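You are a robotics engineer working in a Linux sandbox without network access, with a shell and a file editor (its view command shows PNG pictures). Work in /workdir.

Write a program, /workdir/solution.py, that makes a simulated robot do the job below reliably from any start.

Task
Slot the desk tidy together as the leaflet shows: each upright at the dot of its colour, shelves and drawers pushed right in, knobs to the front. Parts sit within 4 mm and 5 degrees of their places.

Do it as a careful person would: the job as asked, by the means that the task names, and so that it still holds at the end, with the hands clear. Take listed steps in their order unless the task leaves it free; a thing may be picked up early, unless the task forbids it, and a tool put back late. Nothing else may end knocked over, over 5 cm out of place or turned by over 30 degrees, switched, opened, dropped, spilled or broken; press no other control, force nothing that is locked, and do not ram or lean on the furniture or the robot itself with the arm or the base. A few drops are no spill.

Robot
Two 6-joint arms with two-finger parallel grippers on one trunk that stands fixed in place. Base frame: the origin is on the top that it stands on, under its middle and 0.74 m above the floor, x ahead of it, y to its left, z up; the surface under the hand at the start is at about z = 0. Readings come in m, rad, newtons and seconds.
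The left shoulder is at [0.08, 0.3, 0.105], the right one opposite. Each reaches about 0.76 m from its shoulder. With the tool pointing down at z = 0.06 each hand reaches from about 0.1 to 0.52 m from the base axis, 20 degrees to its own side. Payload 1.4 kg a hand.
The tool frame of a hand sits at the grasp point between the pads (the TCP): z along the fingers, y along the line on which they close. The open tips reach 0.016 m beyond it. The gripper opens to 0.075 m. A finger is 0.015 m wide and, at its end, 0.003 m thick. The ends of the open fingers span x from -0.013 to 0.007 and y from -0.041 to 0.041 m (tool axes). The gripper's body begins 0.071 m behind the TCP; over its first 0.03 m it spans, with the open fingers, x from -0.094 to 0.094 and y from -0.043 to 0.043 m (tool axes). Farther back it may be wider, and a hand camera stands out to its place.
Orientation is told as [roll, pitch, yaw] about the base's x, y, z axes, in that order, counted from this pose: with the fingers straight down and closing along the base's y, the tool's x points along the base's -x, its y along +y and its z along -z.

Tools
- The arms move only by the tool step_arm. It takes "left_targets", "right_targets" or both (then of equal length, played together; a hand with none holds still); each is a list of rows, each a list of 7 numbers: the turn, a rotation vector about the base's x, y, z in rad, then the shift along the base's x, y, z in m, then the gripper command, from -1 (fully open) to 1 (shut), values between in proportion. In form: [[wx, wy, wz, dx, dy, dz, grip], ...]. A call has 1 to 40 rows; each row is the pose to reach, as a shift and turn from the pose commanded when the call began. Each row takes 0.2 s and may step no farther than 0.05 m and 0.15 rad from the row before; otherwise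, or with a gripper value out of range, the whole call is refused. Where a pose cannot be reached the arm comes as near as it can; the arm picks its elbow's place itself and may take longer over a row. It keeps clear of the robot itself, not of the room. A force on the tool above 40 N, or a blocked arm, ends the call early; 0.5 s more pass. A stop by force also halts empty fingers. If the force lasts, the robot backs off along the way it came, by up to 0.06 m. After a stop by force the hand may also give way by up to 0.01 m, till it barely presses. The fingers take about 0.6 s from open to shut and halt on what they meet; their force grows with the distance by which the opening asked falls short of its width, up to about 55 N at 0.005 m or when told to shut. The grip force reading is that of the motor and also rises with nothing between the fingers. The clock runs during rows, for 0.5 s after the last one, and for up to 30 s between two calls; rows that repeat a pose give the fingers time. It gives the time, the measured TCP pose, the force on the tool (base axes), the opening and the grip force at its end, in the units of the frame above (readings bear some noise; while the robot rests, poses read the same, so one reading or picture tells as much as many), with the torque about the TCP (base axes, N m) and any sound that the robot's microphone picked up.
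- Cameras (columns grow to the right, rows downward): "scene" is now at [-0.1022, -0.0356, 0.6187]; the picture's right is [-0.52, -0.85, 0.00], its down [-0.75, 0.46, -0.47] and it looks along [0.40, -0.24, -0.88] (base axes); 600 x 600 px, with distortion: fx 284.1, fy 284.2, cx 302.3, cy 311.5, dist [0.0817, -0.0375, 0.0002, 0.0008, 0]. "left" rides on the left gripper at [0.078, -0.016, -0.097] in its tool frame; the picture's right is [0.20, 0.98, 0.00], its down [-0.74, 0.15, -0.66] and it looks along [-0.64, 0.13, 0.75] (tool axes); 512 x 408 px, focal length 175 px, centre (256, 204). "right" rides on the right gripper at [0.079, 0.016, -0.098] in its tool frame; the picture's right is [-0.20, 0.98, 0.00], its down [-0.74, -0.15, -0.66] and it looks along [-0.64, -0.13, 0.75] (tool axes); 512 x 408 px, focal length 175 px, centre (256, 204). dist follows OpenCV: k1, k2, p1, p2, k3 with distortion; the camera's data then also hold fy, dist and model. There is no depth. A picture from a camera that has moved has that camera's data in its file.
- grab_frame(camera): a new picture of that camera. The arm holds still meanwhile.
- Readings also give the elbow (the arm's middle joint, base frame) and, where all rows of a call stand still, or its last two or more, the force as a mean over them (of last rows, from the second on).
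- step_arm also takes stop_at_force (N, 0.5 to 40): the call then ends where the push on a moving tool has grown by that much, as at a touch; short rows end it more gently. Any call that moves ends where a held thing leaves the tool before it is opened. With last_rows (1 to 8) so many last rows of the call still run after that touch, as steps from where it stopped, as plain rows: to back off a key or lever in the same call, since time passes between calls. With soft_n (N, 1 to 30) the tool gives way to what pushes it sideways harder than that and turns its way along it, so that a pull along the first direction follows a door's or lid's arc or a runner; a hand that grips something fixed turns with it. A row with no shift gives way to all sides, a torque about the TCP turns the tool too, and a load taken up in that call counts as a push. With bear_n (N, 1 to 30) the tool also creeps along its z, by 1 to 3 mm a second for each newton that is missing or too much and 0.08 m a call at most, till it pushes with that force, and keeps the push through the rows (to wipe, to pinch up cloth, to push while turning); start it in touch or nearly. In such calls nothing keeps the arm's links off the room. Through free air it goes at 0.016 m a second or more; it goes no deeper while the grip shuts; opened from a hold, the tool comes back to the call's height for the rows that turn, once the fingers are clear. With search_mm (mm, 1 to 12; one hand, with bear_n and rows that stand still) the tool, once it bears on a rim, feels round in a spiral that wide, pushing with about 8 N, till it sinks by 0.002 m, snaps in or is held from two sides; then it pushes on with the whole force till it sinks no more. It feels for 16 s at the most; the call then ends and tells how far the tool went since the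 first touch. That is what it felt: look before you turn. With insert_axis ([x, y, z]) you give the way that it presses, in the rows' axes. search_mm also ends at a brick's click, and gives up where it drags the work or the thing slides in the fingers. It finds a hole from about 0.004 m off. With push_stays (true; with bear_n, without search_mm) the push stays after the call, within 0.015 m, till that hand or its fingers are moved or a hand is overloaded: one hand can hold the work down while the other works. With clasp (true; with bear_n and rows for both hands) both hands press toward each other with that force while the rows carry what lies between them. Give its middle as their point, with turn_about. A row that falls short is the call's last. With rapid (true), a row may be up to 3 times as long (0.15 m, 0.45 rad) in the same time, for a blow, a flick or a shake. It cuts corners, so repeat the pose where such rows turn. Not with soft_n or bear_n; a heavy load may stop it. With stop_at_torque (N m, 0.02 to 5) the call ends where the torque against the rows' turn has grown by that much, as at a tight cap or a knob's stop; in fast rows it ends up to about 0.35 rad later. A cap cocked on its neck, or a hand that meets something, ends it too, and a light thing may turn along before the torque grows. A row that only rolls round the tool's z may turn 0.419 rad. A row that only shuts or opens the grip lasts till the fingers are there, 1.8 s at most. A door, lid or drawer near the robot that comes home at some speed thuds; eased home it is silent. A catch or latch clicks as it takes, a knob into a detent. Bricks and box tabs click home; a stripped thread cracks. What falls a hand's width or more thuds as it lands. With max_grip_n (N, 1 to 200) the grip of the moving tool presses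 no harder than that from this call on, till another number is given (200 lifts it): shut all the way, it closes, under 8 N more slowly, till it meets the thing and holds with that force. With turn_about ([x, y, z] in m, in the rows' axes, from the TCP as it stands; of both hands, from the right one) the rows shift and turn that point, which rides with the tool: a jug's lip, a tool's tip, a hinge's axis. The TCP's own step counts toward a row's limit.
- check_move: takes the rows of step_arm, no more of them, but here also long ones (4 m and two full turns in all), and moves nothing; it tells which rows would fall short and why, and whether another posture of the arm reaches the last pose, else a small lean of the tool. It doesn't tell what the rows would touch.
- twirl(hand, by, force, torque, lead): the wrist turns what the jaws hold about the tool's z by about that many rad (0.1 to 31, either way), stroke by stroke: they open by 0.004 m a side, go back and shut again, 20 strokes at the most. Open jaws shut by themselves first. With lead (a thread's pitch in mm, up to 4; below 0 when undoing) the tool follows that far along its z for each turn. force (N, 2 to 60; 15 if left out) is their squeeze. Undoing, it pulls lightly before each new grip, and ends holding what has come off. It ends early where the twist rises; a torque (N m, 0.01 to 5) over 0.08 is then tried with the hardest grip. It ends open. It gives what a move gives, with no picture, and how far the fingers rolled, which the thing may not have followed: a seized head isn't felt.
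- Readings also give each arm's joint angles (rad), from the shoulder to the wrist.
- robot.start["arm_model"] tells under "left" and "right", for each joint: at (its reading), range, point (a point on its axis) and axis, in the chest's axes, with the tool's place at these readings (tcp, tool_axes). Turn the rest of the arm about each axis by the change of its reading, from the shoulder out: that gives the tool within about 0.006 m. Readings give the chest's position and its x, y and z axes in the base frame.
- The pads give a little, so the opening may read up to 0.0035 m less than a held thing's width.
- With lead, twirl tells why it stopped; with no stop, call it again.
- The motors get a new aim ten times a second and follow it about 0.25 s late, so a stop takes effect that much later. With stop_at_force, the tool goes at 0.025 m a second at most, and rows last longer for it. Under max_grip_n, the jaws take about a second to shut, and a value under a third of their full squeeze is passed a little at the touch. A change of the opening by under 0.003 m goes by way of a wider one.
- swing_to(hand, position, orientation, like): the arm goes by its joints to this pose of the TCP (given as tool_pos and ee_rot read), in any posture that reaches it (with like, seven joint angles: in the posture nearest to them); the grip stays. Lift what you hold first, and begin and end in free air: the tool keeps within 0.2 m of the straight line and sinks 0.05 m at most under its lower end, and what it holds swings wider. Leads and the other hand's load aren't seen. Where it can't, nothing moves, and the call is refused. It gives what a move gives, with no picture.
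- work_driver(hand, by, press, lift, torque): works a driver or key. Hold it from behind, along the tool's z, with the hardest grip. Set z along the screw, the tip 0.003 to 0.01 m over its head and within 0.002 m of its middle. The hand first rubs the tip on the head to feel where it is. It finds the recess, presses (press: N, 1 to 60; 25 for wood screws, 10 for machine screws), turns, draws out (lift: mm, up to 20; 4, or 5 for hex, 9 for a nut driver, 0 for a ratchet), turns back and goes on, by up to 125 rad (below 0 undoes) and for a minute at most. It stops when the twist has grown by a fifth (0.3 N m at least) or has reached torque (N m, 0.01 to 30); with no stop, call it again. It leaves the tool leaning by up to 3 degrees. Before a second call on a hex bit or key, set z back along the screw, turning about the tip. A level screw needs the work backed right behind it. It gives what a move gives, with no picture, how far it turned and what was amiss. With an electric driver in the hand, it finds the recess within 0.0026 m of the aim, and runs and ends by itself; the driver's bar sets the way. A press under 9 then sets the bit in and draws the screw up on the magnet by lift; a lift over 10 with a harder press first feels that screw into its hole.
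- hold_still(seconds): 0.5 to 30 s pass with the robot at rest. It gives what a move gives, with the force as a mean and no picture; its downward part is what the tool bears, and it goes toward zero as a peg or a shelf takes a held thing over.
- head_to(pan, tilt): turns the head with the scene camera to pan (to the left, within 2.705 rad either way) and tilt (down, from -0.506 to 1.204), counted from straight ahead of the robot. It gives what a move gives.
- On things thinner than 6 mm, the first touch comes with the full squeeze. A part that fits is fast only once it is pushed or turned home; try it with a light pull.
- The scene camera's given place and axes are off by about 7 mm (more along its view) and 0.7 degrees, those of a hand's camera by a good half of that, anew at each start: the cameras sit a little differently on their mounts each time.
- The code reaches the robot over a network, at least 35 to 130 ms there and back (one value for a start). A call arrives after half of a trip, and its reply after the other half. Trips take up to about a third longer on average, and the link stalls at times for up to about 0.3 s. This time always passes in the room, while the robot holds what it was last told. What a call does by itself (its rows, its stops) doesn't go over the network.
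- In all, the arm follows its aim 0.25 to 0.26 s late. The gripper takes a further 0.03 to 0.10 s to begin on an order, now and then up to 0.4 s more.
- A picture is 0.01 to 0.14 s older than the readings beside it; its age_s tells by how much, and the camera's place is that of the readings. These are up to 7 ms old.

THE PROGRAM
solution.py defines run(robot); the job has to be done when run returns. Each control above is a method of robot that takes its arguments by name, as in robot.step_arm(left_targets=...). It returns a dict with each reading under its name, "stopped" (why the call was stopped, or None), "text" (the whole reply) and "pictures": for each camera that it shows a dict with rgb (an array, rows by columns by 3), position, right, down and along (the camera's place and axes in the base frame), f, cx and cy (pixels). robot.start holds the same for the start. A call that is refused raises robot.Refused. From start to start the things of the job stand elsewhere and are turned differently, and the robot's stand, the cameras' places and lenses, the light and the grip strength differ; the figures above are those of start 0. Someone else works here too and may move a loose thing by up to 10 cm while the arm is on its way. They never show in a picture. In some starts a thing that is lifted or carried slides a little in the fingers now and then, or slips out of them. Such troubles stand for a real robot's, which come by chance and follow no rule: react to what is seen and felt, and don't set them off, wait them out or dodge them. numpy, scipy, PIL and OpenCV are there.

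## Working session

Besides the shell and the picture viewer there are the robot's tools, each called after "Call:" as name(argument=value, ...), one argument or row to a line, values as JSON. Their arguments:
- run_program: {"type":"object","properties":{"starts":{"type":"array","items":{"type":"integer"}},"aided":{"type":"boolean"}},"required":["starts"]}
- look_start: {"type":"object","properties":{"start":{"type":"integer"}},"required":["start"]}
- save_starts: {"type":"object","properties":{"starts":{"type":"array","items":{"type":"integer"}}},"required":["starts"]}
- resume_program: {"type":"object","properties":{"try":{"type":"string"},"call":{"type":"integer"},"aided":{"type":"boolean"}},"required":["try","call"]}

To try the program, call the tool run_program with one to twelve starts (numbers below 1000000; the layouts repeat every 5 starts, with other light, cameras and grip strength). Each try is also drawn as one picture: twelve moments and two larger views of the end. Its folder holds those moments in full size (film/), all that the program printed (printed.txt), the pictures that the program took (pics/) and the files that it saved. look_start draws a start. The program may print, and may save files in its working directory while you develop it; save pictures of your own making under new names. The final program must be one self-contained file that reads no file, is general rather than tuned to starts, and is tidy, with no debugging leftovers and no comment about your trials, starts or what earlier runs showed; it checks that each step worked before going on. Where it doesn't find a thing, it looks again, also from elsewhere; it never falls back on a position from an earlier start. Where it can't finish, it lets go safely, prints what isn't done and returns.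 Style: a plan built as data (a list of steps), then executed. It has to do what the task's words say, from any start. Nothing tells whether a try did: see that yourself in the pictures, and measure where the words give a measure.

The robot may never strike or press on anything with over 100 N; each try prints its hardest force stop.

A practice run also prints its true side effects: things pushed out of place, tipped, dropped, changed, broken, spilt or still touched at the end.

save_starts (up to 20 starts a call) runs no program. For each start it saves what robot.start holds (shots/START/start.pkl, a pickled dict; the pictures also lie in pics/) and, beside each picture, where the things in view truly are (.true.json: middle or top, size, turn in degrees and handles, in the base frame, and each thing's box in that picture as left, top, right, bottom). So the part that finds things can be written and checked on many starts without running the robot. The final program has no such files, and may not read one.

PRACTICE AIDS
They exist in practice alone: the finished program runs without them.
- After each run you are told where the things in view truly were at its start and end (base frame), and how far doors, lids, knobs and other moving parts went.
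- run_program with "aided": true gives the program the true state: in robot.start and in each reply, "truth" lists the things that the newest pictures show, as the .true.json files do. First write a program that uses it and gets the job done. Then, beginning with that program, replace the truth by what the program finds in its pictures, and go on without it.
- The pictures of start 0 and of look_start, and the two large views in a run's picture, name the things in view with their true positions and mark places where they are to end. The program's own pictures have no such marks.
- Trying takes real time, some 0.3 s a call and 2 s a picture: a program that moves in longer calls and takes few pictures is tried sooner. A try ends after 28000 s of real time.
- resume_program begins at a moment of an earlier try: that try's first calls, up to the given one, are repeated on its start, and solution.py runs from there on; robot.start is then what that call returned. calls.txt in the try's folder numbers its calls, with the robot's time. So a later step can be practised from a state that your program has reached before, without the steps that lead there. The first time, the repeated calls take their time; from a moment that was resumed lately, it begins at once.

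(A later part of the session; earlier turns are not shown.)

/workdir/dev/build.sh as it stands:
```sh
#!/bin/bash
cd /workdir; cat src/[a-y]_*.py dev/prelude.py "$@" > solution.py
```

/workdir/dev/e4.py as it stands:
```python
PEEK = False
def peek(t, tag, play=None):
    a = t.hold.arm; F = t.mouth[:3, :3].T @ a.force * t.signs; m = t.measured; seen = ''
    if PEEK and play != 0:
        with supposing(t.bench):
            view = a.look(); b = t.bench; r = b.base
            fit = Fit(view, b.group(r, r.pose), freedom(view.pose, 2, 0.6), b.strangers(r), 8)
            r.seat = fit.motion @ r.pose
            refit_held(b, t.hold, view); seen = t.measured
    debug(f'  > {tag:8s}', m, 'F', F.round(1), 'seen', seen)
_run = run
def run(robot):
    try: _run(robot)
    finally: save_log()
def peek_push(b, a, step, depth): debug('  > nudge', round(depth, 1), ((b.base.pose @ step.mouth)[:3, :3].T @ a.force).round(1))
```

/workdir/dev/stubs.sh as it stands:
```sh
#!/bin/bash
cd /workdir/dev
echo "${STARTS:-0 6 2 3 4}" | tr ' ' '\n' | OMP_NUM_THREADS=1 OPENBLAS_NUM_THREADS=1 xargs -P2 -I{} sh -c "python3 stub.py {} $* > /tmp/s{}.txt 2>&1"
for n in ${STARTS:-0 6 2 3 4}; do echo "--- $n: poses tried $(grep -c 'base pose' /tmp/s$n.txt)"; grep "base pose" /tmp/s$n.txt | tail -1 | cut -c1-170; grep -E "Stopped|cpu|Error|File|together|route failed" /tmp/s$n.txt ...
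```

```bash
cd /workdir; for f in 6_1_9 3_1_11 6_1_11 3_1_9; do echo "== $f"; grep -E "hold|stopover|gripped|grip |  > |== tuck|RESULT|pushed" /tmp/m/$f.txt | sed 's/\[ */[/g; s/ *\]/]/g; s/  */ /g' | cut -c1-210 | head -48; done
```

```text
== 6_1_9
 0.0 find head long holder 0.8 300 [-0.69 0.56 -0.03 -0.02 0. 0.59]
 0.0 learn long holder 0 0.5
 0.0 find head short holder 0.8 300 [-1.07 -1.59 -0.14 -0.01 0.01 -0.49]
 0.0 learn short holder 0 0.9
 0.0 hold push in the left shelf shelf 1 left 1 42 0.1
 13.1 gripped shelf 1 [-0.39 0.12 -0.74 -0.06 -0. -0.15] 0.05497306905200462
 29.9 == tuck shelf 1 0 [1 1 1]
 36.9 > hover [-2.9 -0.4 -6.8 -0.2 6.8 -0.] true [5.2 -0.4 -5.5 -0.7 -1.9 1.]
 38.7 > touch [-0.5 -0.5 -1.3 0.5 6. -0.] true [7.2 0.2 -0.6 -0.3 -3.9 -1.1] yellow@[2. -55. 0.][-0.1 0.9 -2.3]
 41.3 > lower [-0.2 0. 0.6 1. 5.9 -0.6] true [6.9 -0. -0.4 -0.1 -3.5 -1.4] yellow@[2. -54. 0.][-0.1 0.7 -1.7] yellow@[2. -55. 0.][-0. 0.7 -1.7]
 43.7 > slide [3.7 0.1 1. 1. 5.8 -0.4] true [8.2 -0.2 -0.4 -0.4 -1.2 -0.8] yellow@[3. -55. 0.][-0.2 1.1 -3.3]
 45.7 > untilt [4.6 0.4 0.5 0.7 0.4 -0.3] true [8.8 -0.3 -0.9 -0.4 -6.2 -0.2] yellow@[3. -55. 0.][-1.1 0.6 -2.5]
 48.1 > sink [4.8 2. 1.4 0.4 0.7 -0.4] true [11.3 2. -0.9 -1.3 -7.5 -0.8] red@[5. -3. 0.][-1.2 -0.3 -1.7] yellow@[6. -54. 0.][0.7 0.9 -1.]
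 50.5 > sink [5.6 2. 2.1 0.3 0.6 -0.4] true [15.8 2.6 -1.2 -2. -9.8 -0.7] red@[10. -3. 0.][-1.3 0.6 -2.1]
 53.3 == tuck shelf 1 1 [-1 1 1]
 54.9 grip 0.052905554539737915
 54.9 grip 0.052905554539737915
RESULT FAIL layout 6 seed 9601 step 9 mu 0.74 tucks 1 worst (101.0, 20.8) base [-0. 2. -1.] sim 55 cpu 6 the shelf 1 is not between the fingers
== 3_1_11
 0.0 find head long holder 0.79 300 [-0.75 2.23 -1.5 -0.05 -0.12 0.34]
 0.0 learn long holder 0 3.1
 0.0 find head short holder 0.8 300 [-0.38 -0.43 0.24 -0.01 -0.04 -0.07]
 0.0 learn short holder 0 0.2
 0.0 hold push in the upper right shelf shelf 3 left 0 72 0.23
 0.0 stopover shelf 3 left 0.22 [202.9 490.57 14. 0. 0. -77.15]
 13.3 gripped shelf 3 [1.32 -0.1 -0.42 0.07 0.15 0.04] 0.05513021325687129
 26.7 hold push in the upper right shelf shelf 3 left 0 72 0.24
 39.3 gripped shelf 3 [0.04 -0.56 -0.16 0.16 0. -0.02] 0.054967936704725655
 42.1 grip 0.05355778631982822
RESULT FAIL layout 3 seed 11301 step 11 mu 0.67 tucks 0 worst (44.5, 0.0) base [0. 0. -0.] sim 42 cpu 2 the shelf 3 is not between the fingers
== 6_1_11
 0.0 find head long holder 0.8 300 [0.58 0.28 -1.77 -0.05 -0.14 -0.19]
 0.0 learn long holder 0 2.2
 0.0 find head short holder 0.8 300 [-0.27 -0.58 0.22 0.01 -0.02 0.89]
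 0.0 learn short holder 0 0.9
 0.0 hold push in the upper right shelf shelf 3 left 3 62 0.1
 0.0 stopover shelf 3 left 0.07 [162.9 462.26 14. 0. 0. -69.04]
 12.9 gripped shelf 3 [-0.27 0.23 -0.62 -0.08 -0. 0.06] 0.055136986004789335
 15.5 grip 0.05256077710976233
RESULT FAIL layout 6 seed 11601 step 11 mu 0.79 tucks 0 worst (44.5, 0.0) base [0. 0. -0.] sim 15 cpu 1 the shelf 3 is not between the fingers
== 3_1_9
 0.0 find head long holder 0.8 300 [-0.07 0.47 0.53 -0.02 0.07 -0.4]
 0.0 learn long holder 0 0.7
 0.0 find head short holder 0.8 300 [-0.94 -0.49 0.21 0.01 -0.01 -0.32]
 0.0 learn short holder 0 0.4
 0.0 hold push in the left shelf shelf 1 left 1 42 0.18
 12.1 gripped shelf 1 [0.02 -0.53 0.06 0.1 -0.05 -0.08] 0.05507258447372322
 27.5 == tuck shelf 1 0 [1 1 1]
 30.7 > hover [-3.6 -0.3 -5.7 -0.2 7.1 0.1] true [-2. -2.1 -4.5 0.1 6.8 0.4]
 32.5 > touch [-1.9 0.4 0.3 0.4 6.2 -0.1] true [-0.7 -1.8 1.3 0.9 7. 0.8] yellow@[-1. -57. 0.][-0.4 0.6 -1.]
 36.1 > slide [1.9 0.6 0.9 0.6 6.3 -0.2] true [-0. -1.5 1.9 1. 9.8 1.5] yellow@[-1. -57. 0.][-0.2 0.2 -0.6] yellow@[-6. -54. 0.][-0.2 0.1 -0.6]
 38.1 > untilt [4.6 0.2 0.3 0.8 0.1 -0.2] true [-0.1 -1. 1.1 0.5 5.4 0.9] yellow@[-6. -54. 0.][0. 0. -2.]
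 40.5 > sink [4.1 -0.7 0.1 0.6 0.3 0.1] true [-1.4 -1.6 0.5 0. 5.5 -0.2] yellow@[-6. -54. 0.][0.1 0. -1.] yellow@[-6. -56. 0.][0.1 0. -1.]
 42.9 > sink [4.2 -0.6 -0. 0.6 0.3 0.1] true [-2.2 -0.9 0.2 -0.4 6.1 -0.6] yellow@[-6. -56. 0.][0.2 0.2 -1.9]
 45.5 == tuck shelf 1 1 [-1 1 1]
 52.3 > hover [-2.9 0.2 -6.2 -0. 6.8 -0.2] true [-3.7 -1. -6. 0. 8.1 0.]
 54.1 > touch [-4.7 1. 0.5 0.1 7.7 0.3] true [-5.6 -0.4 0.1 0. 9.3 0.4] yellow@[-6. -55. 0.][0.1 0.1 -0.2] yellow@[-6. -54. 0.][0.1 0.1 -0.2] red@[-6. -3. 0.][-0. 0.1 -0.1]
 57.7 > slide [0.3 0.3 1.9 0.3 7.4 0.3] true [-1.9 -1.6 1.3 0.7 10.6 2.5] yellow@[-6. -54. 0.][-0.1 0.3 -1.2]
 59.7 > untilt [-0.2 -0.4 2.2 0.8 2.5 0.2] true [-1.8 -1.5 0.9 0.5 5.9 2.5] yellow@[-6. -54. 0.][0.8 0.1 -2.9]
 62.1 > sink [-0.4 -0.7 2.2 0.8 2.7 0.1] true [-1.9 -1.6 0.9 0.5 7.4 3.5] yellow@[-6. -54. 0.][0.5 -0. -2.3]
 64.5 > sink [-0.6 -1.3 1.6 0.9 2.8 -0.] true [-1.2 -0.1 -0.7 -1.2 4.5 1.8] yellow@[-6. -55. 0.][0.3 0.3 -2.5]
 67.1 == tuck shelf 1 2 [1 1 1]
 75.1 > hover [-3. -1.3 -5.9 0. 7. -0.1] true [-1.8 -3.4 -6.3 -0.2 6.1 -0.3]
 76.9 > touch [-1.8 1. 1.6 0.1 6.6 -0.4] true [-0.6 -1.7 0.7 0.2 5.7 -0.5] yellow@[-0. -57. 0.][-0.1 0.2 -0.3]
 80.5 > slide [2.2 3. 2.7 0.2 6.8 -0.8] true [-0.4 -1.3 1.9 1.1 10.2 -0.4] yellow@[0. -57. 0.][-0.5 0.2 -0.3] yellow@[0. -57. 0.][-0.1 0.1 -0.3]
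 82.5 > untilt [4.4 3.4 3. 0.5 0.4 -1.1] true [-0.4 -1.2 2.7 1.6 5.9 -0.2] yellow@[0. -57. 0.][-0.1 0.6 -1.3]
 84.9 > sink [4.8 3.8 3.3 0.6 0.5 -1.] true [-0.6 -0.5 3.5 2.1 5.5 -0.8] yellow@[0. -57. 0.][-11. -1.4 -6.1] red@[-6. -3. 3.][10.8 4.1 4.2]
 87.3 > sink [5.1 4.6 2.6 0.8 0.2 -1.3] true [-0.1 -1. 4.7 3.4 7. 0.7] red@[0. -1. 0.][-11.8 1.5 -4.5] yellow@[-6. -56. 1.][10.2 -3.6 2.1] yellow@[-0. -57. 0.][0.1 0.1 -0.3]
 89.7 > work in [6.3 5.6 2.4 1.6 -1. -1.] true [-0. -0.6 4.5 3. 6.9 0.7] red@[0. -1. 0.][-12.2 -1.2 -1.9] yellow@[-6. -55. 1.][11.6 -1.1 -0.6]
 89.7 > check [-0.3 0.3 3.5 3. 7. 0.6] true [-0. -0.6 4.5 3. 6.9 0.7] red@[0. -1. 0.][-12.2 -1.2 -1.9] yellow@[-6. -55. 1.][11.6 -1.1 -0.6]
 92.1 > work in [-1.1 0.6 10.9 -0. 1.1 0.] true [0.2 -0.1 9.1 1.6 0.8 0.6] red@[0. -0. 0.][-3. -0.1 -0.5] yellow@[-6. -55. 8.][2.5 0.1 0.1]
 94.5 > work in [-1.1 2. 15.5 0.1 0.4 -0.3] true [0.4 -0.2 13.9 0.3 0.1 0.7] red@[0. -0. 0.][-3.4 -0.1 -0.8] yellow@[-6. -57. 12.][1.5 0.2 -0.2] yellow@[-6. -57. -0.][1.5 0. -0.2]
 96.9 > work in [-1.1 3.8 21.7 -0.1 0.4 -0.4] true [0.1 0.3 20.4 -1.1 0.8 0.5] red@[0. -0. 0.][-4.7 1.1 -0.4] yellow@[-6. -54. 21.][3.7 1.6 0.2] red@[-6. 0. 18.][-0.1 -2.8 -0.9]
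 99.3 > work in [0.2 4.6 24.1 0.3 -1. 0.1] true [-0.1 0.3 22.8 -1.6 0.5 0.1] yellow@[0. -57. 0.][-2. 3.3 0.2] red@[-0. 0. 21.][-0. -1.8 -1.1] red@[-6. 0. 21.][-0.7 -1.7 -0.3]
 101.7 > work in [1.2 4.7 24.8 0.6 -1.7 0.3] true [-0. 0.3 23.6 -1.4 1.5 0.5] red@[0. -1. 0.][-14.8 -2.9 -3.4] yellow@[-6. -54. 25.][12.9 -0.9 0.6] yellow@[0. -57. 0.][-1.1 2.7 1.1]
 104.1 > work in [1.3 4.9 25.4 0.6 -1.7 0.4] true [-0.2 0.3 24.1 -1.4 1.3 0.] red@[0. -1. 0.][-1.4 0. -0.9] red@[0. -3. 0.][-1.4 0. -0.9] yellow@[0. -57. 0.][0.2 1.4 -0.9]
 106.5 > work in [1.1 5.3 26.5 0.9 -1.6 0.3] true [0.1 0.4 24.1 -1.6 1.4 0.6] red@[0. -1. 0.][-24. -1.5 -2.6] yellow@[-6. -54. 25.][14.8 1.7 1.3] red@[-6. 0. 22.][4.1 -7.3 -1.8]
 108.9 > work in [1.6 5. 26.6 1. -1.9 0.2] true [-0. 0.3 24.2 -1.5 1.5 0.4] red@[0. -1. 0.][-16.4 -2.1 -2.4] yellow@[-6. -54. 25.][9.2 -0.3 0.6] red@[-6. 0. 22.][2.6 -4.5 -1.1]
 111.3 > work in [1.6 5.6 26.7 1.1 -2. 0.3] true [-0.4 -0.1 24.2 -1.1 2.1 0.1] yellow@[0. -57. 0.][-2.9 17.8 2.8] yellow@[-6. -55. 25.][14.4 -4. -4.] red@[0. -1. 0.][-8.4 -4.1 -0.3]
 113.7 > work in [1.3 6. 26.7 0.9 -1.9 0.] true [-0.3 0.3 24.2 -1.4 1.8 0.2] red@[0. -1. 0.][-11.3 -0.1 -2.4] yellow@[-6. -54. 25.][8.8 0.2 0.8] red@[-6. 0. 22.][0.9 -3.5 -0.7]
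 113.7 > check [1.6 0.6 23.2 -1.4 1.1 0.3] true [-0.3 0.3 24.2 -1.4 1.8 0.2] red@[0. -1. 0.][-11.3 -0.1 -2.4] yellow@[-6. -54. 25.][8.8 0.2 0.8] red@[-6. 0. 22.][0.9 -3.5 -0.7]
 145.7 > nudge 27.3 true [-0.3 0.1 25.9 -0. -1.4 0.] red@[3. 28. 0.][-0.6 0. -0.4] red@[3. 26. 0.][-0.6 0. -0.4] yellow@[3. -25. 0.][-0.6 0.2 -0.2] yellow@[3. -28. 0.][-0.6 0.2 -0.2]
 148.1 > nudge 28.0 true [-0.3 -0.2 26. 0.5 -1.4 -0.] rightf0@[-1. 1. -64.][1.7 0.5 1.6] red@[3. 28. 0.][-1.8 -0.2 -1.2] red@[3. 25. 0.][-1.8 -0.2 -1.2] yellow@[3. -26. 0.][-1.5 -0.4 -0.9]
 150.5 > nudge 31.4 true [-0.3 -0.3 26.9 0.8 -1.4 0.] red@[3. 25. 0.][-1.8 -0.5 -1.1] red@[3. 28. 0.][-1.8 -0.5 -1.1] yellow@[3. -28. 0.][-1.6 -0.8 -0.6] yellow@[3. -26. 0.][-1.6 -0.8 -0.7]
 152.9 > nudge 32.1 true [-0.3 0.1 27.1 -0.4 -1.4 -0.] red@[3. 28. 0.][-1.9 -0.4 -1.] red@[3. 26. 0.][-1.9 -0.4 -0.9] yellow@[3. -25. 0.][-2. -0.4 -0.1] yellow@[3. -28. 0.][-2. -0.4 -0.1]
 155.3 > nudge 32.8 true [-0.3 -0. 27.6 -0.2 -1.3 0.1] red@[3. 28. 0.][-0.3 0.1 0.] yellow@[3. -25. 0.][-0.2 -0. 0.] red@[-3. 26. 27.][0.1 -0.1 -0.1] red@[3. 26. 0.][-0.1 0.1 0.]
 155.3 pushed shelf 1 -65.5 -58.8 [-1.94 -15.15 -0.45]
 199.9 > nudge 29.8 true [-0.3 0.1 29.2 0.2 -1.2 0.] red@[3. 28. 0.][-0.1 0. 0.] red@[3. 25. 0.][-0.1 0. 0.] red@[-3. 26. 29.][0.1 -0. -0.] red@[-3. 26. 29.][0.1 -0. -0.]
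 202.3 > nudge 38.9 true [-0.3 0.1 37.8 0. -0.9 -0.] red@[3. 25. 0.][-0.1 -0. 0.] yellow@[3. -28. 0.][-0.1 -0. 0.] red@[3. 28. 0.][-0.1 -0. 0.] yellow@[3. -26. 0.][-0.1 -0. 0.]
```

```bash
cd /workdir; grep -h "gripped" runs/018_start*/debug.txt | awk '{n=$3" "($4~/^\[/?"":$4); o=$NF*1000; if(!(n in a)||o<a[n])a[n]=o; if(o>b[n])b[n]=o} END{for(k in a) printf "%s %.1f-%.1f; ", k,a[k],b[k]}'; echo; dev/build.sh dev/e4.py; rm -rf /tmp/src_019; cp -r src /tmp/src_019; STARTS="0 2" dev/stubs.sh
```

```text
mint drawer 48.0-48.4; red upright 8.2-8.3; lemon panel 5.4-5.6; purple drawer 48.0-48.2; shelf 1 55.6-55.9; blue upright 8.3-8.6; shelf 2 55.4-55.9; shelf 3 55.5-55.9; yellow upright 8.2-8.3; back board 5.3-5.5; pink drawer 48.0-48.4; panda rail 5.1-5.3; base  0.0-63.4; green upright 8.4-8.6; 
--- 0: poses tried 2
  59.0 base pose [310.  215.    0.    0.    0.  -52.5] 0.273 0.029 [0.2  0.21 0.22 0.23 0.23 0.2  0.22 0.22 0.25 0.25 0.25 0.25 0.23]
The desk tidy is together.
cpu 37.58664155006409 sim 1249.2000000000023 looks 149 calls 430
--- 2: poses tried 1
  36.6 base pose [325.  95.   0.   0.   0. -75.] 0.139 0.017 [0.12 0.22 0.15 0.23 0.23 0.08 0.16 0.2  0.21 0.21 0.11 0.1  0.22]
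 125.0 route failed 0.025 [[0.01 0.01]] [127, 391] [ 1.45 -0.44  2.23  1.17  2.43  1.34] [1.38 0.42 1.46 0.58 2.38 0.88]
The desk tidy is together.
cpu 31.965847492218018 sim 1250.0000000000025 looks 159 calls 446
```

Call:
run_program(
  starts=[25,16,17,18,19,50,21,22,23,24],
  aided=false,
)

```text
start 25: the program ran to its end; ended at 104 s after 31 calls; force stops 0; side effects: none; picture: runs/019_start25/film.png
truly, at the start (base frame, m): desk tidy base middle [0.257, -0.309, 0.01], turned -95.0 degrees; red-dot upright middle [0.324, -0.507, 0.077], turned -90.0 degrees; yellow-dot upright middle [0.324, -0.583, 0.077], turned -90.0 degrees; green-dot upright middle [0.324, -0.468, 0.077], turned -90.0 degrees; blue-dot upright middle [0.324, -0.545, 0.077], turned -90.0 degrees; back board middle [0.456, -0.064, 0.065], turned -93.0 degrees; panda rail middle [0.42, -0.063, 0.039], turned -93.0 degrees; lemon panel middle [0.384, -0.061, 0.042], turned -93.0 degrees; small shelf board middle [0.134, 0.071, 0.017], turned -65.0 degrees; small shelf board middle [0.171, -0.009, 0.017], turned -65.0 degrees; small shelf board middle [0.209, -0.088, 0.017], turned -65.0 degrees; pink mini drawer middle [0.18, -0.607, 0.018], turned -117.0 degrees; green mini drawer middle [0.194, -0.76, 0.018], turned -120.0 degrees; purple mini drawer middle [0.452, -0.693, 0.018], turned -85.0 degrees; short board holder middle [0.327, -0.526, 0.01], turned -90.0 degrees; long board holder middle [0.42, -0.063, 0.01], turned -93.0 degrees
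truly, at the end (base frame, m): desk tidy base middle [0.186, -0.321, 0.01], turned -94.0 degrees; red-dot upright middle [0.324, -0.507, 0.077], turned -90.0 degrees; yellow-dot upright middle [0.324, -0.583, 0.077], turned -90.0 degrees; green-dot upright middle [0.324, -0.468, 0.077], turned -90.0 degrees; blue-dot upright middle [0.324, -0.545, 0.077], turned -90.0 degrees; back board middle [0.456, -0.064, 0.065], turned -93.0 degrees; panda rail middle [0.42, -0.063, 0.039], turned -93.0 degrees; lemon panel middle [0.384, -0.061, 0.042], turned -93.0 degrees; small shelf board middle [0.134, 0.071, 0.017], turned -65.0 degrees; small shelf board middle [0.171, -0.009, 0.017], turned -65.0 degrees; small shelf board middle [0.209, -0.088, 0.017], turned -65.0 degrees; pink mini drawer middle [0.18, -0.607, 0.018], turned -117.0 degrees; green mini drawer middle [0.194, -0.76, 0.018], turned -120.0 degrees; purple mini drawer middle [0.452, -0.693, 0.018], turned -85.0 degrees; short board holder middle [0.327, -0.526, 0.01], turned -90.0 degrees
Trying again to set the base down within reach: no hand can carry the base.
Trying again to set the base down within reach: no hand can carry the base.
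Stopped: no hand can carry the base. Not done: set the base down within reach; stand the back board in the base; stand the red upright at its dot; stand the yellow upright at its dot; stand the green upright at its dot; stand the blue upright at its dot; slot the panda rail over the uprights; slide the lemon panel down the middle; push in the left shelf; push in the lower right shelf; push in the upper right shelf; push in the pink drawer; push in the mint drawer; push in the purple drawer; check the shelves and drawers; press the back board upright

start 16: the program ran to its end; ended at 62 s after 13 calls; force stops 0; side effects: none; picture: runs/019_start16/film.png
truly, at the start (base frame, m): desk tidy base middle [0.297, 0.102, 0.01], turned -74.0 degrees; red-dot upright middle [0.307, -0.114, 0.077], turned -65.0 degrees; yellow-dot upright middle [0.34, -0.183, 0.077], turned -65.0 degrees; green-dot upright middle [0.292, -0.08, 0.077], turned -65.0 degrees; blue-dot upright middle [0.323, -0.149, 0.077], turned -65.0 degrees; back board middle [0.423, 0.403, 0.065], turned -89.0 degrees; panda rail middle [0.387, 0.402, 0.039], turned -89.0 degrees; lemon panel middle [0.351, 0.402, 0.042], turned -89.0 degrees; small shelf board middle [0.163, 0.462, 0.017], turned -69.0 degrees; small shelf board middle [0.194, 0.38, 0.017], turned -69.0 degrees; small shelf board middle [0.225, 0.297, 0.017], turned -69.0 degrees; pink mini drawer middle [0.205, -0.274, 0.018], turned -92.0 degrees; green mini drawer middle [0.276, -0.393, 0.018], turned -54.0 degrees; purple mini drawer middle [0.416, -0.303, 0.018], turned -103.0 degrees; long board holder middle [0.387, 0.402, 0.01], turned -89.0 degrees; short board holder middle [0.318, -0.13,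 0.01], turned -65.0 degrees
truly, at the end (base frame, m): desk tidy base middle [0.297, 0.102, 0.01], turned -74.0 degrees; red-dot upright middle [0.307, -0.114, 0.077], turned -65.0 degrees; yellow-dot upright middle [0.34, -0.183, 0.077], turned -65.0 degrees; green-dot upright middle [0.292, -0.08, 0.077], turned -65.0 degrees; blue-dot upright middle [0.323, -0.149, 0.077], turned -65.0 degrees; back board middle [0.423, 0.403, 0.065], turned -89.0 degrees; panda rail middle [0.387, 0.402, 0.039], turned -89.0 degrees; lemon panel middle [0.351, 0.402, 0.042], turned -89.0 degrees; small shelf board middle [0.163, 0.462, 0.017], turned -69.0 degrees; small shelf board middle [0.194, 0.38, 0.017], turned -69.0 degrees; small shelf board middle [0.225, 0.297, 0.017], turned -69.0 degrees; pink mini drawer middle [0.205, -0.274, 0.018], turned -92.0 degrees; green mini drawer middle [0.276, -0.393, 0.018], turned -54.0 degrees; purple mini drawer middle [0.416, -0.303, 0.018], turned -103.0 degrees; shelf rest middle [0.194, 0.38, 0.007], turned -69.0 degrees; long board holder middle [0.387, 0.402, 0.01], turned -89.0 degrees
Trying again to set the base down within reach: there is no place for the base at which the hands reach all parts.
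Trying again to set the base down within reach: there is no place for the base at which the hands reach all parts.
Stopped: there is no place for the base at which the hands reach all parts. Not done: set the base down within reach; stand the back board in the base; stand the red upright at its dot; stand the yellow upright at its dot; stand the green upright at its dot; stand the blue upright at its dot; slot the panda rail over the uprights; slide the lemon panel down the middle; push in the left shelf; push in the lower right shelf; push in the upper right shelf; push in the pink drawer; push in the mint drawer; push in the purple drawer; check the shelves and drawers; press the back board upright

start 17: the program ran to its end; ended at 1731 s after 796 calls; force stops 0; side effects: none; picture: runs/019_start17/film.png
truly, at the start (base frame, m): desk tidy base middle [0.248, 0.089, 0.01], turned -84.0 degrees; red-dot upright middle [0.199, -0.124, 0.077], turned -88.0 degrees; yellow-dot upright middle [0.202, -0.2, 0.077], turned -88.0 degrees; green-dot upright middle [0.197, -0.086, 0.077], turned -88.0 degrees; blue-dot upright middle [0.2, -0.162, 0.077], turned -88.0 degrees; back board middle [0.452, 0.361, 0.065], turned -94.0 degrees; panda rail middle [0.416, 0.364, 0.039], turned -94.0 degrees; lemon panel middle [0.38, 0.366, 0.042], turned -94.0 degrees; small shelf board middle [0.232, 0.453, 0.017], turned -85.0 degrees; small shelf board middle [0.24, 0.366, 0.017], turned -85.0 degrees; small shelf board middle [0.248, 0.278, 0.017], turned -85.0 degrees; pink mini drawer middle [0.224, -0.276, 0.018], turned -92.0 degrees; green mini drawer middle [0.199, -0.367, 0.018], turned -89.0 degrees; purple mini drawer middle [0.362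, -0.252, 0.018], turned -83.0 degrees; long board holder middle [0.416, 0.364, 0.01], turned -94.0 degrees; shelf rest middle [0.24, 0.366, 0.007], turned -85.0 degrees
truly, at the end (base frame, m): desk tidy base middle [0.334, 0.095, 0.01], turned -74.0 degrees; red-dot upright middle [0.305, 0.187, 0.077], turned -74.0 degrees; yellow-dot upright middle [0.322, 0.129, 0.077], turned -74.0 degrees; green-dot upright middle [0.341, 0.059, 0.077], turned -75.0 degrees; blue-dot upright middle [0.357, 0.001, 0.077], turned -74.0 degrees; back board middle [0.378, 0.107, 0.065], turned -74.0 degrees; panda rail middle [0.358, 0.102, 0.154], turned -74.0 degrees; lemon panel middle [0.295, 0.084, 0.057], turned -74.0 degrees; small shelf board middle [0.314, 0.158, 0.061], turned -74.0 degrees; small shelf board middle [0.35, 0.03, 0.061], turned -74.0 degrees; small shelf board middle [0.349, 0.03, 0.106], turned -74.0 degrees; pink mini drawer middle [0.306, 0.155, 0.038], turned -74.0 degrees; green mini drawer middle [0.345, 0.028, 0.038], turned -74.0 degrees; purple mini drawer middle [0.343, 0.028, 0.082], turned -75.0 degrees; shelf rest middle [0.24, 0.366, 0.007], turned -85.0 degrees; long board holder middle [0.417, 0.364, 0.01], turned -94.0 degrees
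The desk tidy is together.

start 18: the program ran to its end; ended at 1863 s after 811 calls; force stops 0; side effects: none; picture: runs/019_start18/film.png
truly, at the start (base frame, m): desk tidy base middle [0.247, 0.114, 0.01], turned -91.0 degrees; red-dot upright middle [0.227, -0.102, 0.077], turned -73.0 degrees; yellow-dot upright middle [0.249, -0.175, 0.077], turned -73.0 degrees; green-dot upright middle [0.216, -0.065, 0.077], turned -73.0 degrees; blue-dot upright middle [0.238, -0.138, 0.077], turned -73.0 degrees; back board middle [0.457, 0.387, 0.065], turned -90.0 degrees; panda rail middle [0.421, 0.387, 0.039], turned -90.0 degrees; lemon panel middle [0.385, 0.387, 0.042], turned -90.0 degrees; small shelf board middle [0.203, 0.491, 0.017], turned -77.0 degrees; small shelf board middle [0.223, 0.405, 0.017], turned -77.0 degrees; small shelf board middle [0.244, 0.32, 0.017], turned -77.0 degrees; pink mini drawer middle [0.22, -0.269, 0.018], turned -87.0 degrees; green mini drawer middle [0.197, -0.368, 0.018], turned -118.0 degrees; purple mini drawer middle [0.405, -0.18, 0.018], turned -102.0 degrees; long board holder middle [0.421, 0.387, 0.01], turned -90.0 degrees; shelf rest middle [0.223, 0.405, 0.007], turned -77.0 degrees
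truly, at the end (base frame, m): desk tidy base middle [0.308, 0.143, 0.01], turned -66.0 degrees; red-dot upright middle [0.267, 0.23, 0.077], turned -66.0 degrees; yellow-dot upright middle [0.291, 0.175, 0.077], turned -66.0 degrees; green-dot upright middle [0.32, 0.108, 0.077], turned -67.0 degrees; blue-dot upright middle [0.344, 0.053, 0.077], turned -66.0 degrees; back board middle [0.35, 0.161, 0.065], turned -66.0 degrees; panda rail middle [0.331, 0.153, 0.154], turned -66.0 degrees; lemon panel middle [0.272, 0.127, 0.057], turned -66.0 degrees; small shelf board middle [0.279, 0.203, 0.061], turned -66.0 degrees; small shelf board middle [0.332, 0.081, 0.061], turned -66.0 degrees; small shelf board middle [0.332, 0.081, 0.106], turned -66.0 degrees; pink mini drawer middle [0.274, 0.201, 0.038], turned -67.0 degrees; green mini drawer middle [0.327, 0.078, 0.038], turned -65.0 degrees; purple mini drawer middle [0.326, 0.079, 0.082], turned -66.0 degrees; shelf rest middle [0.223, 0.405, 0.007], turned -77.0 degrees; long board holder middle [0.421, 0.387, 0.01], turned -90.0 degrees
The desk tidy is together.

start 19: the program ran to its end; ended at 1758 s after 829 calls; force stops 0; side effects: none; picture: runs/019_start19/film.png
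truly, at the start (base frame, m): desk tidy base middle [0.259, 0.105, 0.01], turned -112.0 degrees; red-dot upright middle [0.136, -0.113, 0.077], turned -68.0 degrees; yellow-dot upright middle [0.164, -0.184, 0.077], turned -68.0 degrees; green-dot upright middle [0.122, -0.078, 0.077], turned -68.0 degrees; blue-dot upright middle [0.15, -0.148, 0.077], turned -68.0 degrees; back board middle [0.42, 0.413, 0.065], turned -75.0 degrees; panda rail middle [0.386, 0.404, 0.039], turned -75.0 degrees; lemon panel middle [0.351, 0.395, 0.042], turned -75.0 degrees; small shelf board middle [0.209, 0.471, 0.017], turned -101.0 degrees; small shelf board middle [0.192, 0.385, 0.017], turned -101.0 degrees; small shelf board middle [0.175, 0.298, 0.017], turned -101.0 degrees; pink mini drawer middle [0.237, -0.275, 0.018], turned -94.0 degrees; green mini drawer middle [0.254, -0.379, 0.018], turned -55.0 degrees; purple mini drawer middle [0.48, -0.176, 0.018], turned -73.0 degrees; long board holder middle [0.386, 0.404, 0.01], turned -75.0 degrees; desk tidy leaflet middle [0.61, 0.181, 0.133], turned -86.0 degrees
truly, at the end (base frame, m): desk tidy base middle [0.328, 0.08, 0.01], turned -74.0 degrees; red-dot upright middle [0.299, 0.172, 0.077], turned -74.0 degrees; yellow-dot upright middle [0.316, 0.114, 0.077], turned -74.0 degrees; green-dot upright middle [0.335, 0.044, 0.077], turned -75.0 degrees; blue-dot upright middle [0.351, -0.014, 0.077], turned -74.0 degrees; back board middle [0.372, 0.092, 0.065], turned -74.0 degrees; panda rail middle [0.352, 0.086, 0.154], turned -74.0 degrees; lemon panel middle [0.29, 0.069, 0.057], turned -74.0 degrees; small shelf board middle [0.308, 0.143, 0.061], turned -74.0 degrees; small shelf board middle [0.344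, 0.015, 0.061], turned -74.0 degrees; small shelf board middle [0.343, 0.015, 0.106], turned -74.0 degrees; pink mini drawer middle [0.303, 0.142, 0.038], turned -74.0 degrees; green mini drawer middle [0.338, 0.013, 0.038], turned -75.0 degrees; purple mini drawer middle [0.336, 0.012, 0.082], turned -75.0 degrees; shelf rest middle [0.192, 0.385, 0.007], turned -101.0 degrees; long board holder middle [0.386, 0.404, 0.01], turned -75.0 degrees
The desk tidy is together.

start 50: the program ran to its end; ended at 590 s after 255 calls; force stops 0; side effects: none; picture: runs/019_start50/film.png
truly, at the start (base frame, m): desk tidy base middle [0.257, -0.309, 0.01], turned -95.0 degrees; red-dot upright middle [0.324, -0.508, 0.077], turned -90.0 degrees; yellow-dot upright middle [0.324, -0.583, 0.077], turned -90.0 degrees; green-dot upright middle [0.324, -0.47, 0.077], turned -90.0 degrees; blue-dot upright middle [0.324, -0.545, 0.077], turned -90.0 degrees; back board middle [0.456, -0.064, 0.065], turned -93.0 degrees; panda rail middle [0.42, -0.063, 0.039], turned -93.0 degrees; lemon panel middle [0.384, -0.061, 0.042], turned -93.0 degrees; small shelf board middle [0.134, 0.071, 0.017], turned -65.0 degrees; small shelf board middle [0.171, -0.009, 0.017], turned -65.0 degrees; small shelf board middle [0.209, -0.088, 0.017], turned -65.0 degrees; pink mini drawer middle [0.18, -0.607, 0.018], turned -117.0 degrees; green mini drawer middle [0.194, -0.76, 0.018], turned -120.0 degrees; purple mini drawer middle [0.452, -0.693, 0.018], turned -85.0 degrees; short board holder middle [0.327, -0.527, 0.01], turned -90.0 degrees; long board holder middle [0.42, -0.063, 0.01], turned -93.0 degrees
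truly, at the end (base frame, m): desk tidy base middle [0.332, 0.217, 0.01], turned -57.0 degrees; red-dot upright middle [0.324, -0.508, 0.077], turned -90.0 degrees; yellow-dot upright middle [0.324, -0.583, 0.077], turned -90.0 degrees; green-dot upright middle [0.324, -0.47, 0.077], turned -90.0 degrees; blue-dot upright middle [0.324, -0.545, 0.077], turned -90.0 degrees; back board middle [0.371, 0.242, 0.065], turned -57.0 degrees; panda rail middle [0.42, -0.062, 0.039], turned -93.0 degrees; lemon panel middle [0.384, -0.061, 0.042], turned -93.0 degrees; small shelf board middle [0.134, 0.071, 0.017], turned -65.0 degrees; small shelf board middle [0.171, -0.009, 0.017], turned -65.0 degrees; small shelf board middle [0.209, -0.088, 0.017], turned -65.0 degrees; pink mini drawer middle [0.18, -0.607, 0.018], turned -117.0 degrees; purple mini drawer middle [0.452, -0.693, 0.018], turned -85.0 degrees; short board holder middle [0.327, -0.527, 0.01], turned -90.0 degrees
Trying again to stand the red upright at its dot: the red upright cannot be taken up.
Trying again to stand the red upright at its dot: the red upright cannot be taken up.
Stopped: the red upright cannot be taken up. Not done: stand the red upright at its dot; stand the yellow upright at its dot; stand the green upright at its dot; stand the blue upright at its dot; slot the panda rail over the uprights; slide the lemon panel down the middle; push in the left shelf; push in the lower right shelf; push in the upper right shelf; push in the pink drawer; push in the mint drawer; push in the purple drawer; check the shelves and drawers; press the back board upright

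start 21: the simulator could not run this start; take another

start 22: the program ran to its end; ended at 1814 s after 839 calls; force stops 0; side effects: none; picture: runs/019_start22/film.png
truly, at the start (base frame, m): desk tidy base middle [0.248, 0.089, 0.01], turned -84.0 degrees; red-dot upright middle [0.199, -0.124, 0.077], turned -88.0 degrees; yellow-dot upright middle [0.202, -0.2, 0.077], turned -88.0 degrees; green-dot upright middle [0.197, -0.086, 0.077], turned -88.0 degrees; blue-dot upright middle [0.2, -0.162, 0.077], turned -88.0 degrees; back board middle [0.452, 0.361, 0.065], turned -94.0 degrees; panda rail middle [0.416, 0.364, 0.039], turned -94.0 degrees; lemon panel middle [0.38, 0.366, 0.042], turned -94.0 degrees; small shelf board middle [0.232, 0.453, 0.017], turned -85.0 degrees; small shelf board middle [0.24, 0.366, 0.017], turned -85.0 degrees; small shelf board middle [0.248, 0.278, 0.017], turned -85.0 degrees; pink mini drawer middle [0.224, -0.276, 0.018], turned -92.0 degrees; green mini drawer middle [0.199, -0.367, 0.018], turned -89.0 degrees; purple mini drawer middle [0.362, -0.252, 0.018], turned -83.0 degrees; long board holder middle [0.416, 0.364, 0.01], turned -94.0 degrees; shelf rest middle [0.24, 0.366, 0.007], turned -85.0 degrees
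truly, at the end (base frame, m): desk tidy base middle [0.341, 0.098, 0.01], turned -75.0 degrees; red-dot upright middle [0.313, 0.19, 0.077], turned -75.0 degrees; yellow-dot upright middle [0.329, 0.132, 0.077], turned -75.0 degrees; green-dot upright middle [0.348, 0.062, 0.077], turned -75.0 degrees; blue-dot upright middle [0.364, 0.004, 0.077], turned -75.0 degrees; back board middle [0.385, 0.11, 0.065], turned -75.0 degrees; panda rail middle [0.365, 0.104, 0.154], turned -75.0 degrees; lemon panel middle [0.303, 0.088, 0.057], turned -75.0 degrees; small shelf board middle [0.321, 0.161, 0.061], turned -75.0 degrees; small shelf board middle [0.356, 0.033, 0.061], turned -75.0 degrees; small shelf board middle [0.356, 0.033, 0.106], turned -75.0 degrees; pink mini drawer middle [0.316, 0.16, 0.038], turned -75.0 degrees; green mini drawer middle [0.351, 0.032, 0.038], turned -75.0 degrees; purple mini drawer middle [0.35, 0.031, 0.082], turned -74.0 degrees; shelf rest middle [0.24, 0.366, 0.007], turned -85.0 degrees; long board holder middle [0.416, 0.364, 0.01], turned -94.0 degrees
The desk tidy is together.

start 23: the program ran to its end; ended at 842 s after 427 calls; force stops 0; side effects: dt crest is still touched; picture: runs/019_start23/film.png
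truly, at the start (base frame, m): desk tidy base middle [0.247, 0.114, 0.01], turned -91.0 degrees; red-dot upright middle [0.227, -0.102, 0.077], turned -73.0 degrees; yellow-dot upright middle [0.249, -0.175, 0.077], turned -73.0 degrees; green-dot upright middle [0.216, -0.065, 0.077], turned -73.0 degrees; blue-dot upright middle [0.238, -0.138, 0.077], turned -73.0 degrees; back board middle [0.457, 0.387, 0.065], turned -90.0 degrees; panda rail middle [0.421, 0.387, 0.039], turned -90.0 degrees; lemon panel middle [0.385, 0.387, 0.042], turned -90.0 degrees; small shelf board middle [0.203, 0.491, 0.017], turned -77.0 degrees; small shelf board middle [0.223, 0.405, 0.017], turned -77.0 degrees; small shelf board middle [0.244, 0.32, 0.017], turned -77.0 degrees; pink mini drawer middle [0.22, -0.269, 0.018], turned -87.0 degrees; green mini drawer middle [0.197, -0.368, 0.018], turned -118.0 degrees; purple mini drawer middle [0.405, -0.18, 0.018], turned -102.0 degrees; long board holder middle [0.421, 0.387, 0.01], turned -90.0 degrees; shelf rest middle [0.223, 0.405, 0.007], turned -77.0 degrees
truly, at the end (base frame, m): desk tidy base middle [0.31, 0.143, 0.01], turned -68.0 degrees; red-dot upright middle [0.271, 0.232, 0.077], turned -68.0 degrees; yellow-dot upright middle [0.293, 0.176, 0.077], turned -68.0 degrees; green-dot upright middle [0.32, 0.109, 0.077], turned -68.0 degrees; blue-dot upright middle [0.338, 0.064, 0.086], turned -68.0 degrees; back board middle [0.352, 0.16, 0.065], turned -69.0 degrees; panda rail middle [0.215, 0.377, 0.379], turned 22.0 degrees; lemon panel middle [0.385, 0.387, 0.042], turned -90.0 degrees; small shelf board middle [0.203, 0.491, 0.017], turned -77.0 degrees; small shelf board middle [0.223, 0.405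, 0.017], turned -77.0 degrees; pink mini drawer middle [0.22, -0.269, 0.018], turned -87.0 degrees; green mini drawer middle [0.197, -0.368, 0.018], turned -118.0 degrees; purple mini drawer middle [0.405, -0.18, 0.018], turned -102.0 degrees; shelf rest middle [0.223, 0.405, 0.007], turned -77.0 degrees; long board holder middle [0.421, 0.387, 0.01], turned -90.0 degrees
Trying again to slot the panda rail over the uprights: the panda rail does not go in.
Trying again to slot the panda rail over the uprights: the base is not under the hand.
Stopped: the base is not under the hand. Not done: slot the panda rail over the uprights; slide the lemon panel down the middle; push in the left shelf; push in the lower right shelf; push in the upper right shelf; push in the pink drawer; push in the mint drawer; push in the purple drawer; check the shelves and drawers; press the back board upright

start 24: the program ran to its end; ended at 1849 s after 848 calls; force stops 0; side effects: none; picture: runs/019_start24/film.png
truly, at the start (base frame, m): desk tidy base middle [0.259, 0.105, 0.01], turned -112.0 degrees; red-dot upright middle [0.136, -0.113, 0.077], turned -68.0 degrees; yellow-dot upright middle [0.164, -0.184, 0.077], turned -68.0 degrees; green-dot upright middle [0.122, -0.078, 0.077], turned -68.0 degrees; blue-dot upright middle [0.15, -0.148, 0.077], turned -68.0 degrees; back board middle [0.42, 0.414, 0.065], turned -75.0 degrees; panda rail middle [0.386, 0.404, 0.039], turned -75.0 degrees; lemon panel middle [0.351, 0.395, 0.042], turned -75.0 degrees; small shelf board middle [0.209, 0.471, 0.017], turned -101.0 degrees; small shelf board middle [0.192, 0.385, 0.017], turned -101.0 degrees; small shelf board middle [0.175, 0.298, 0.017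], turned -101.0 degrees; pink mini drawer middle [0.237, -0.275, 0.018], turned -94.0 degrees; green mini drawer middle [0.254, -0.379, 0.018], turned -55.0 degrees; purple mini drawer middle [0.48, -0.176, 0.018], turned -73.0 degrees; long board holder middle [0.386, 0.404, 0.01], turned -75.0 degrees; desk tidy leaflet middle [0.61, 0.181, 0.133], turned -86.0 degrees
truly, at the end (base frame, m): desk tidy base middle [0.317, 0.077, 0.01], turned -75.0 degrees; red-dot upright middle [0.289, 0.169, 0.077], turned -75.0 degrees; yellow-dot upright middle [0.305, 0.112, 0.077], turned -75.0 degrees; green-dot upright middle [0.324, 0.041, 0.077], turned -75.0 degrees; blue-dot upright middle [0.339, -0.017, 0.077], turned -75.0 degrees; back board middle [0.361, 0.089, 0.065], turned -75.0 degrees; panda rail middle [0.341, 0.083, 0.154], turned -75.0 degrees; lemon panel middle [0.278, 0.067, 0.057], turned -75.0 degrees; small shelf board middle [0.297, 0.141, 0.061], turned -75.0 degrees; small shelf board middle [0.332, 0.012, 0.061], turned -75.0 degrees; small shelf board middle [0.332, 0.012, 0.106], turned -75.0 degrees; pink mini drawer middle [0.292, 0.14, 0.038], turned -75.0 degrees; green mini drawer middle [0.327, 0.01, 0.038], turned -75.0 degrees; purple mini drawer middle [0.325, 0.009, 0.082], turned -74.0 degrees; shelf rest middle [0.192, 0.385, 0.007], turned -101.0 degrees; long board holder middle [0.386, 0.404, 0.01], turned -75.0 degrees
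The desk tidy is together.
```

```bash
cd /workdir; for s in 17 18 19 22 23 24 50; do echo -n "$s: "; grep "== tuck" runs/019_start$s/debug.txt | awk '{k=$4" "$5; if(!(k in n))o[++c]=k; n[k]++} END{for(i=1;i<=c;i++) printf "%s:%d ", substr(o[i],1,3),n[o[i]]; print ""}'; done; echo == 25; grep -vE "settle|candidate|learn|offsets" runs/019_start25/debug.txt | sed -n '/STEP 1 /,$p' | sed 's/\[ */[/g; s/ *\]/]/g; s/  */ /g' | cut -c1-190 | head -60
```

```text
17: bac:1 red:1 yel:1 gre:1 blu:1 pan:1 lem:1 she:1 she:1 she:1 pin:1 min:1 pur:1 
18: bac:1 red:1 yel:1 gre:1 blu:1 pan:1 lem:1 she:1 she:1 she:1 pin:1 min:1 pur:1 
19: bac:1 red:1 yel:1 gre:1 blu:1 pan:1 lem:2 she:1 she:1 she:1 pin:1 min:1 pur:1 
22: bac:1 red:1 yel:1 gre:1 blu:1 pan:1 lem:1 she:1 she:1 she:1 pin:1 min:1 pur:1 
23: bac:1 red:1 yel:1 gre:1 blu:1 pan:8 
24: bac:1 red:1 yel:1 gre:1 blu:1 pan:2 lem:2 she:1 she:1 she:1 pin:1 min:1 pur:1 
50: bac:2 
== 25
 85.0 STEP 1 set the base down within reach 
 85.0 base pose [325. 206.94 0. 0. 0. -60.] 0.184 0.029 [0.22 0.21 0.22 0.23 0.23 0.2 0.25 0.22 0.25 0.25 0.23 0.21 0.25]
 85.0 hold stand the back board in the base back board left 6 14 0.22
 85.0 hold stand the red upright at its dot red upright right 5 14 0.21
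 85.0 hold stand the yellow upright at its dot yellow upright right 4 14 0.22
 85.0 hold stand the green upright at its dot green upright right 3 14 0.22
 85.0 hold stand the blue upright at its dot blue upright right 3 14 0.22
 85.0 hold slot the panda rail over the uprights panda rail left 10 14 0.2
 85.0 hold slide the lemon panel down the middle lemon panel left 0 76 0.25
 85.0 push left 0.35 [0.15 -0.09 -0.98] [-0.85 0.49 -0.17]
 85.0 hold push in the left shelf shelf 3 right 2 68 0.22
 85.0 push right 0.33 [0. 0.87 -0.5] [-0. -0.5 -0.87]
 85.0 hold push in the lower right shelf shelf 2 left 1 42 0.18
 85.0 push right 0.33 [0. 0.87 -0.5] [-0. -0.5 -0.87]
 85.0 hold push in the upper right shelf shelf 1 left 0 72 0.25
 85.0 stopover shelf 1 left 0.23 [209.75 -87.5 14. 0. 0. -64.83]
 85.0 hold push in the upper right shelf shelf 1 left 0 72 0.25
 85.0 push left 0.33 [0. 0.87 -0.5] [-0. -0.5 -0.87]
 85.0 hold push in the pink drawer pink drawer right 1 58 0.24
 85.0 push right 0.33 [0. 0.87 -0.5] [-0. -0.5 -0.87]
 85.0 hold push in the mint drawer mint drawer right 0 40 0.25
 85.0 stopover mint drawer right 0.22 [150. -600. 0. -0. -0. -135.]
 85.0 hold push in the mint drawer mint drawer left 0 40 0.25
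 85.0 push right 0.31 [0. 0.77 -0.64] [-0. -0.64 -0.77]
 85.0 hold push in the purple drawer purple drawer right 0 56 0.25
 85.0 push right 0.33 [0. 0.87 -0.5] [-0. -0.5 -0.87]
 85.0 carry right 0.03 [295. 176.94 0. -0. -0. -135.]
 90.6 travel right 0.025 2 0.28 [-0.05 0.14 1.98 1.28 1.59 0.07]
 94.2 find right base 0.05 566 [-3.2 -2.01 -0.45 -0.06 0.07 1.02]
 94.2 locate base 0.96 [184.73 -319.83 1.72 -0.67 0.1 -93.6]
 94.2 PLACED base [184.73 -319.83 1.72 -0.67 0.1 -93.6] [257.94 -307.93 0. -0. -0. -94.56]
 94.2 find right base 0.96 664 [1.28 -2.24 1.66 -0.44 -0.34 -0.]
 94.2 base pose [325. 211.1 0. 0. 0. -60.] 0.18 0.029 [0.22 0.21 0.22 0.23 0.23 0.2 0.25 0.22 0.25 0.25 0.23 0.21 0.25]
 94.2 hold stand the back board in the base back board left 6 14 0.22
 94.2 hold stand the red upright at its dot red upright right 5 14 0.21
 94.2 hold stand the yellow upright at its dot yellow upright right 4 14 0.22
 94.2 hold stand the green upright at its dot green upright right 3 14 0.22
 94.2 hold stand the blue upright at its dot blue upright right 3 14 0.22
 94.2 hold slot the panda rail over the uprights panda rail left 10 14 0.2
 94.2 hold slide the lemon panel down the middle lemon panel left 0 76 0.25
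 94.2 push left 0.35 [0.15 -0.09 -0.98] [-0.85 0.49 -0.17]
 94.2 hold push in the left shelf shelf 3 right 2 68 0.22
 94.2 push right 0.33 [0. 0.87 -0.5] [-0. -0.5 -0.87]
 94.2 hold push in the lower right shelf shelf 2 left 1 42 0.18
 94.2 push right 0.33 [0. 0.87 -0.5] [-0. -0.5 -0.87]
 94.2 hold push in the upper right shelf shelf 1 right 0 72 0.25
 94.2 stopover shelf 1 left 0.23 [208.55 -87.1 14. 0. 0. -64.66]
 94.2 hold push in the upper right shelf shelf 1 left 0 72 0.25
 94.2 push left 0.33 [0. 0.87 -0.5] [-0. -0.5 -0.87]
 94.2 hold push in the pink drawer pink drawer right 1 58 0.24
 94.2 push right 0.33 [0. 0.87 -0.5] [-0. -0.5 -0.87]
 94.2 hold push in the mint drawer mint drawer right 0 40 0.25
 94.2 stopover mint drawer right 0.22 [150. -600. 0. -0. -0. -135.]
 94.2 hold push in the mint drawer mint drawer left 0 40 0.25
 94.2 push left 0.31 [0. 0.77 -0.64] [-0. -0.64 -0.77]
 94.2 hold push in the purple drawer purple drawer right 0 56 0.25
 94.2 push right 0.33 [0. 0.87 -0.5] [-0. -0.5 -0.87]
 94.2 carry left -0.98 [325. 211.1 0. 0. 0. -60.]
 94.2 TROUBLE no hand can carry the base
 94.2 travel right 0.025 2 0.56 [-0.4 -1. 1.9 0.67 1.57 0.]
```

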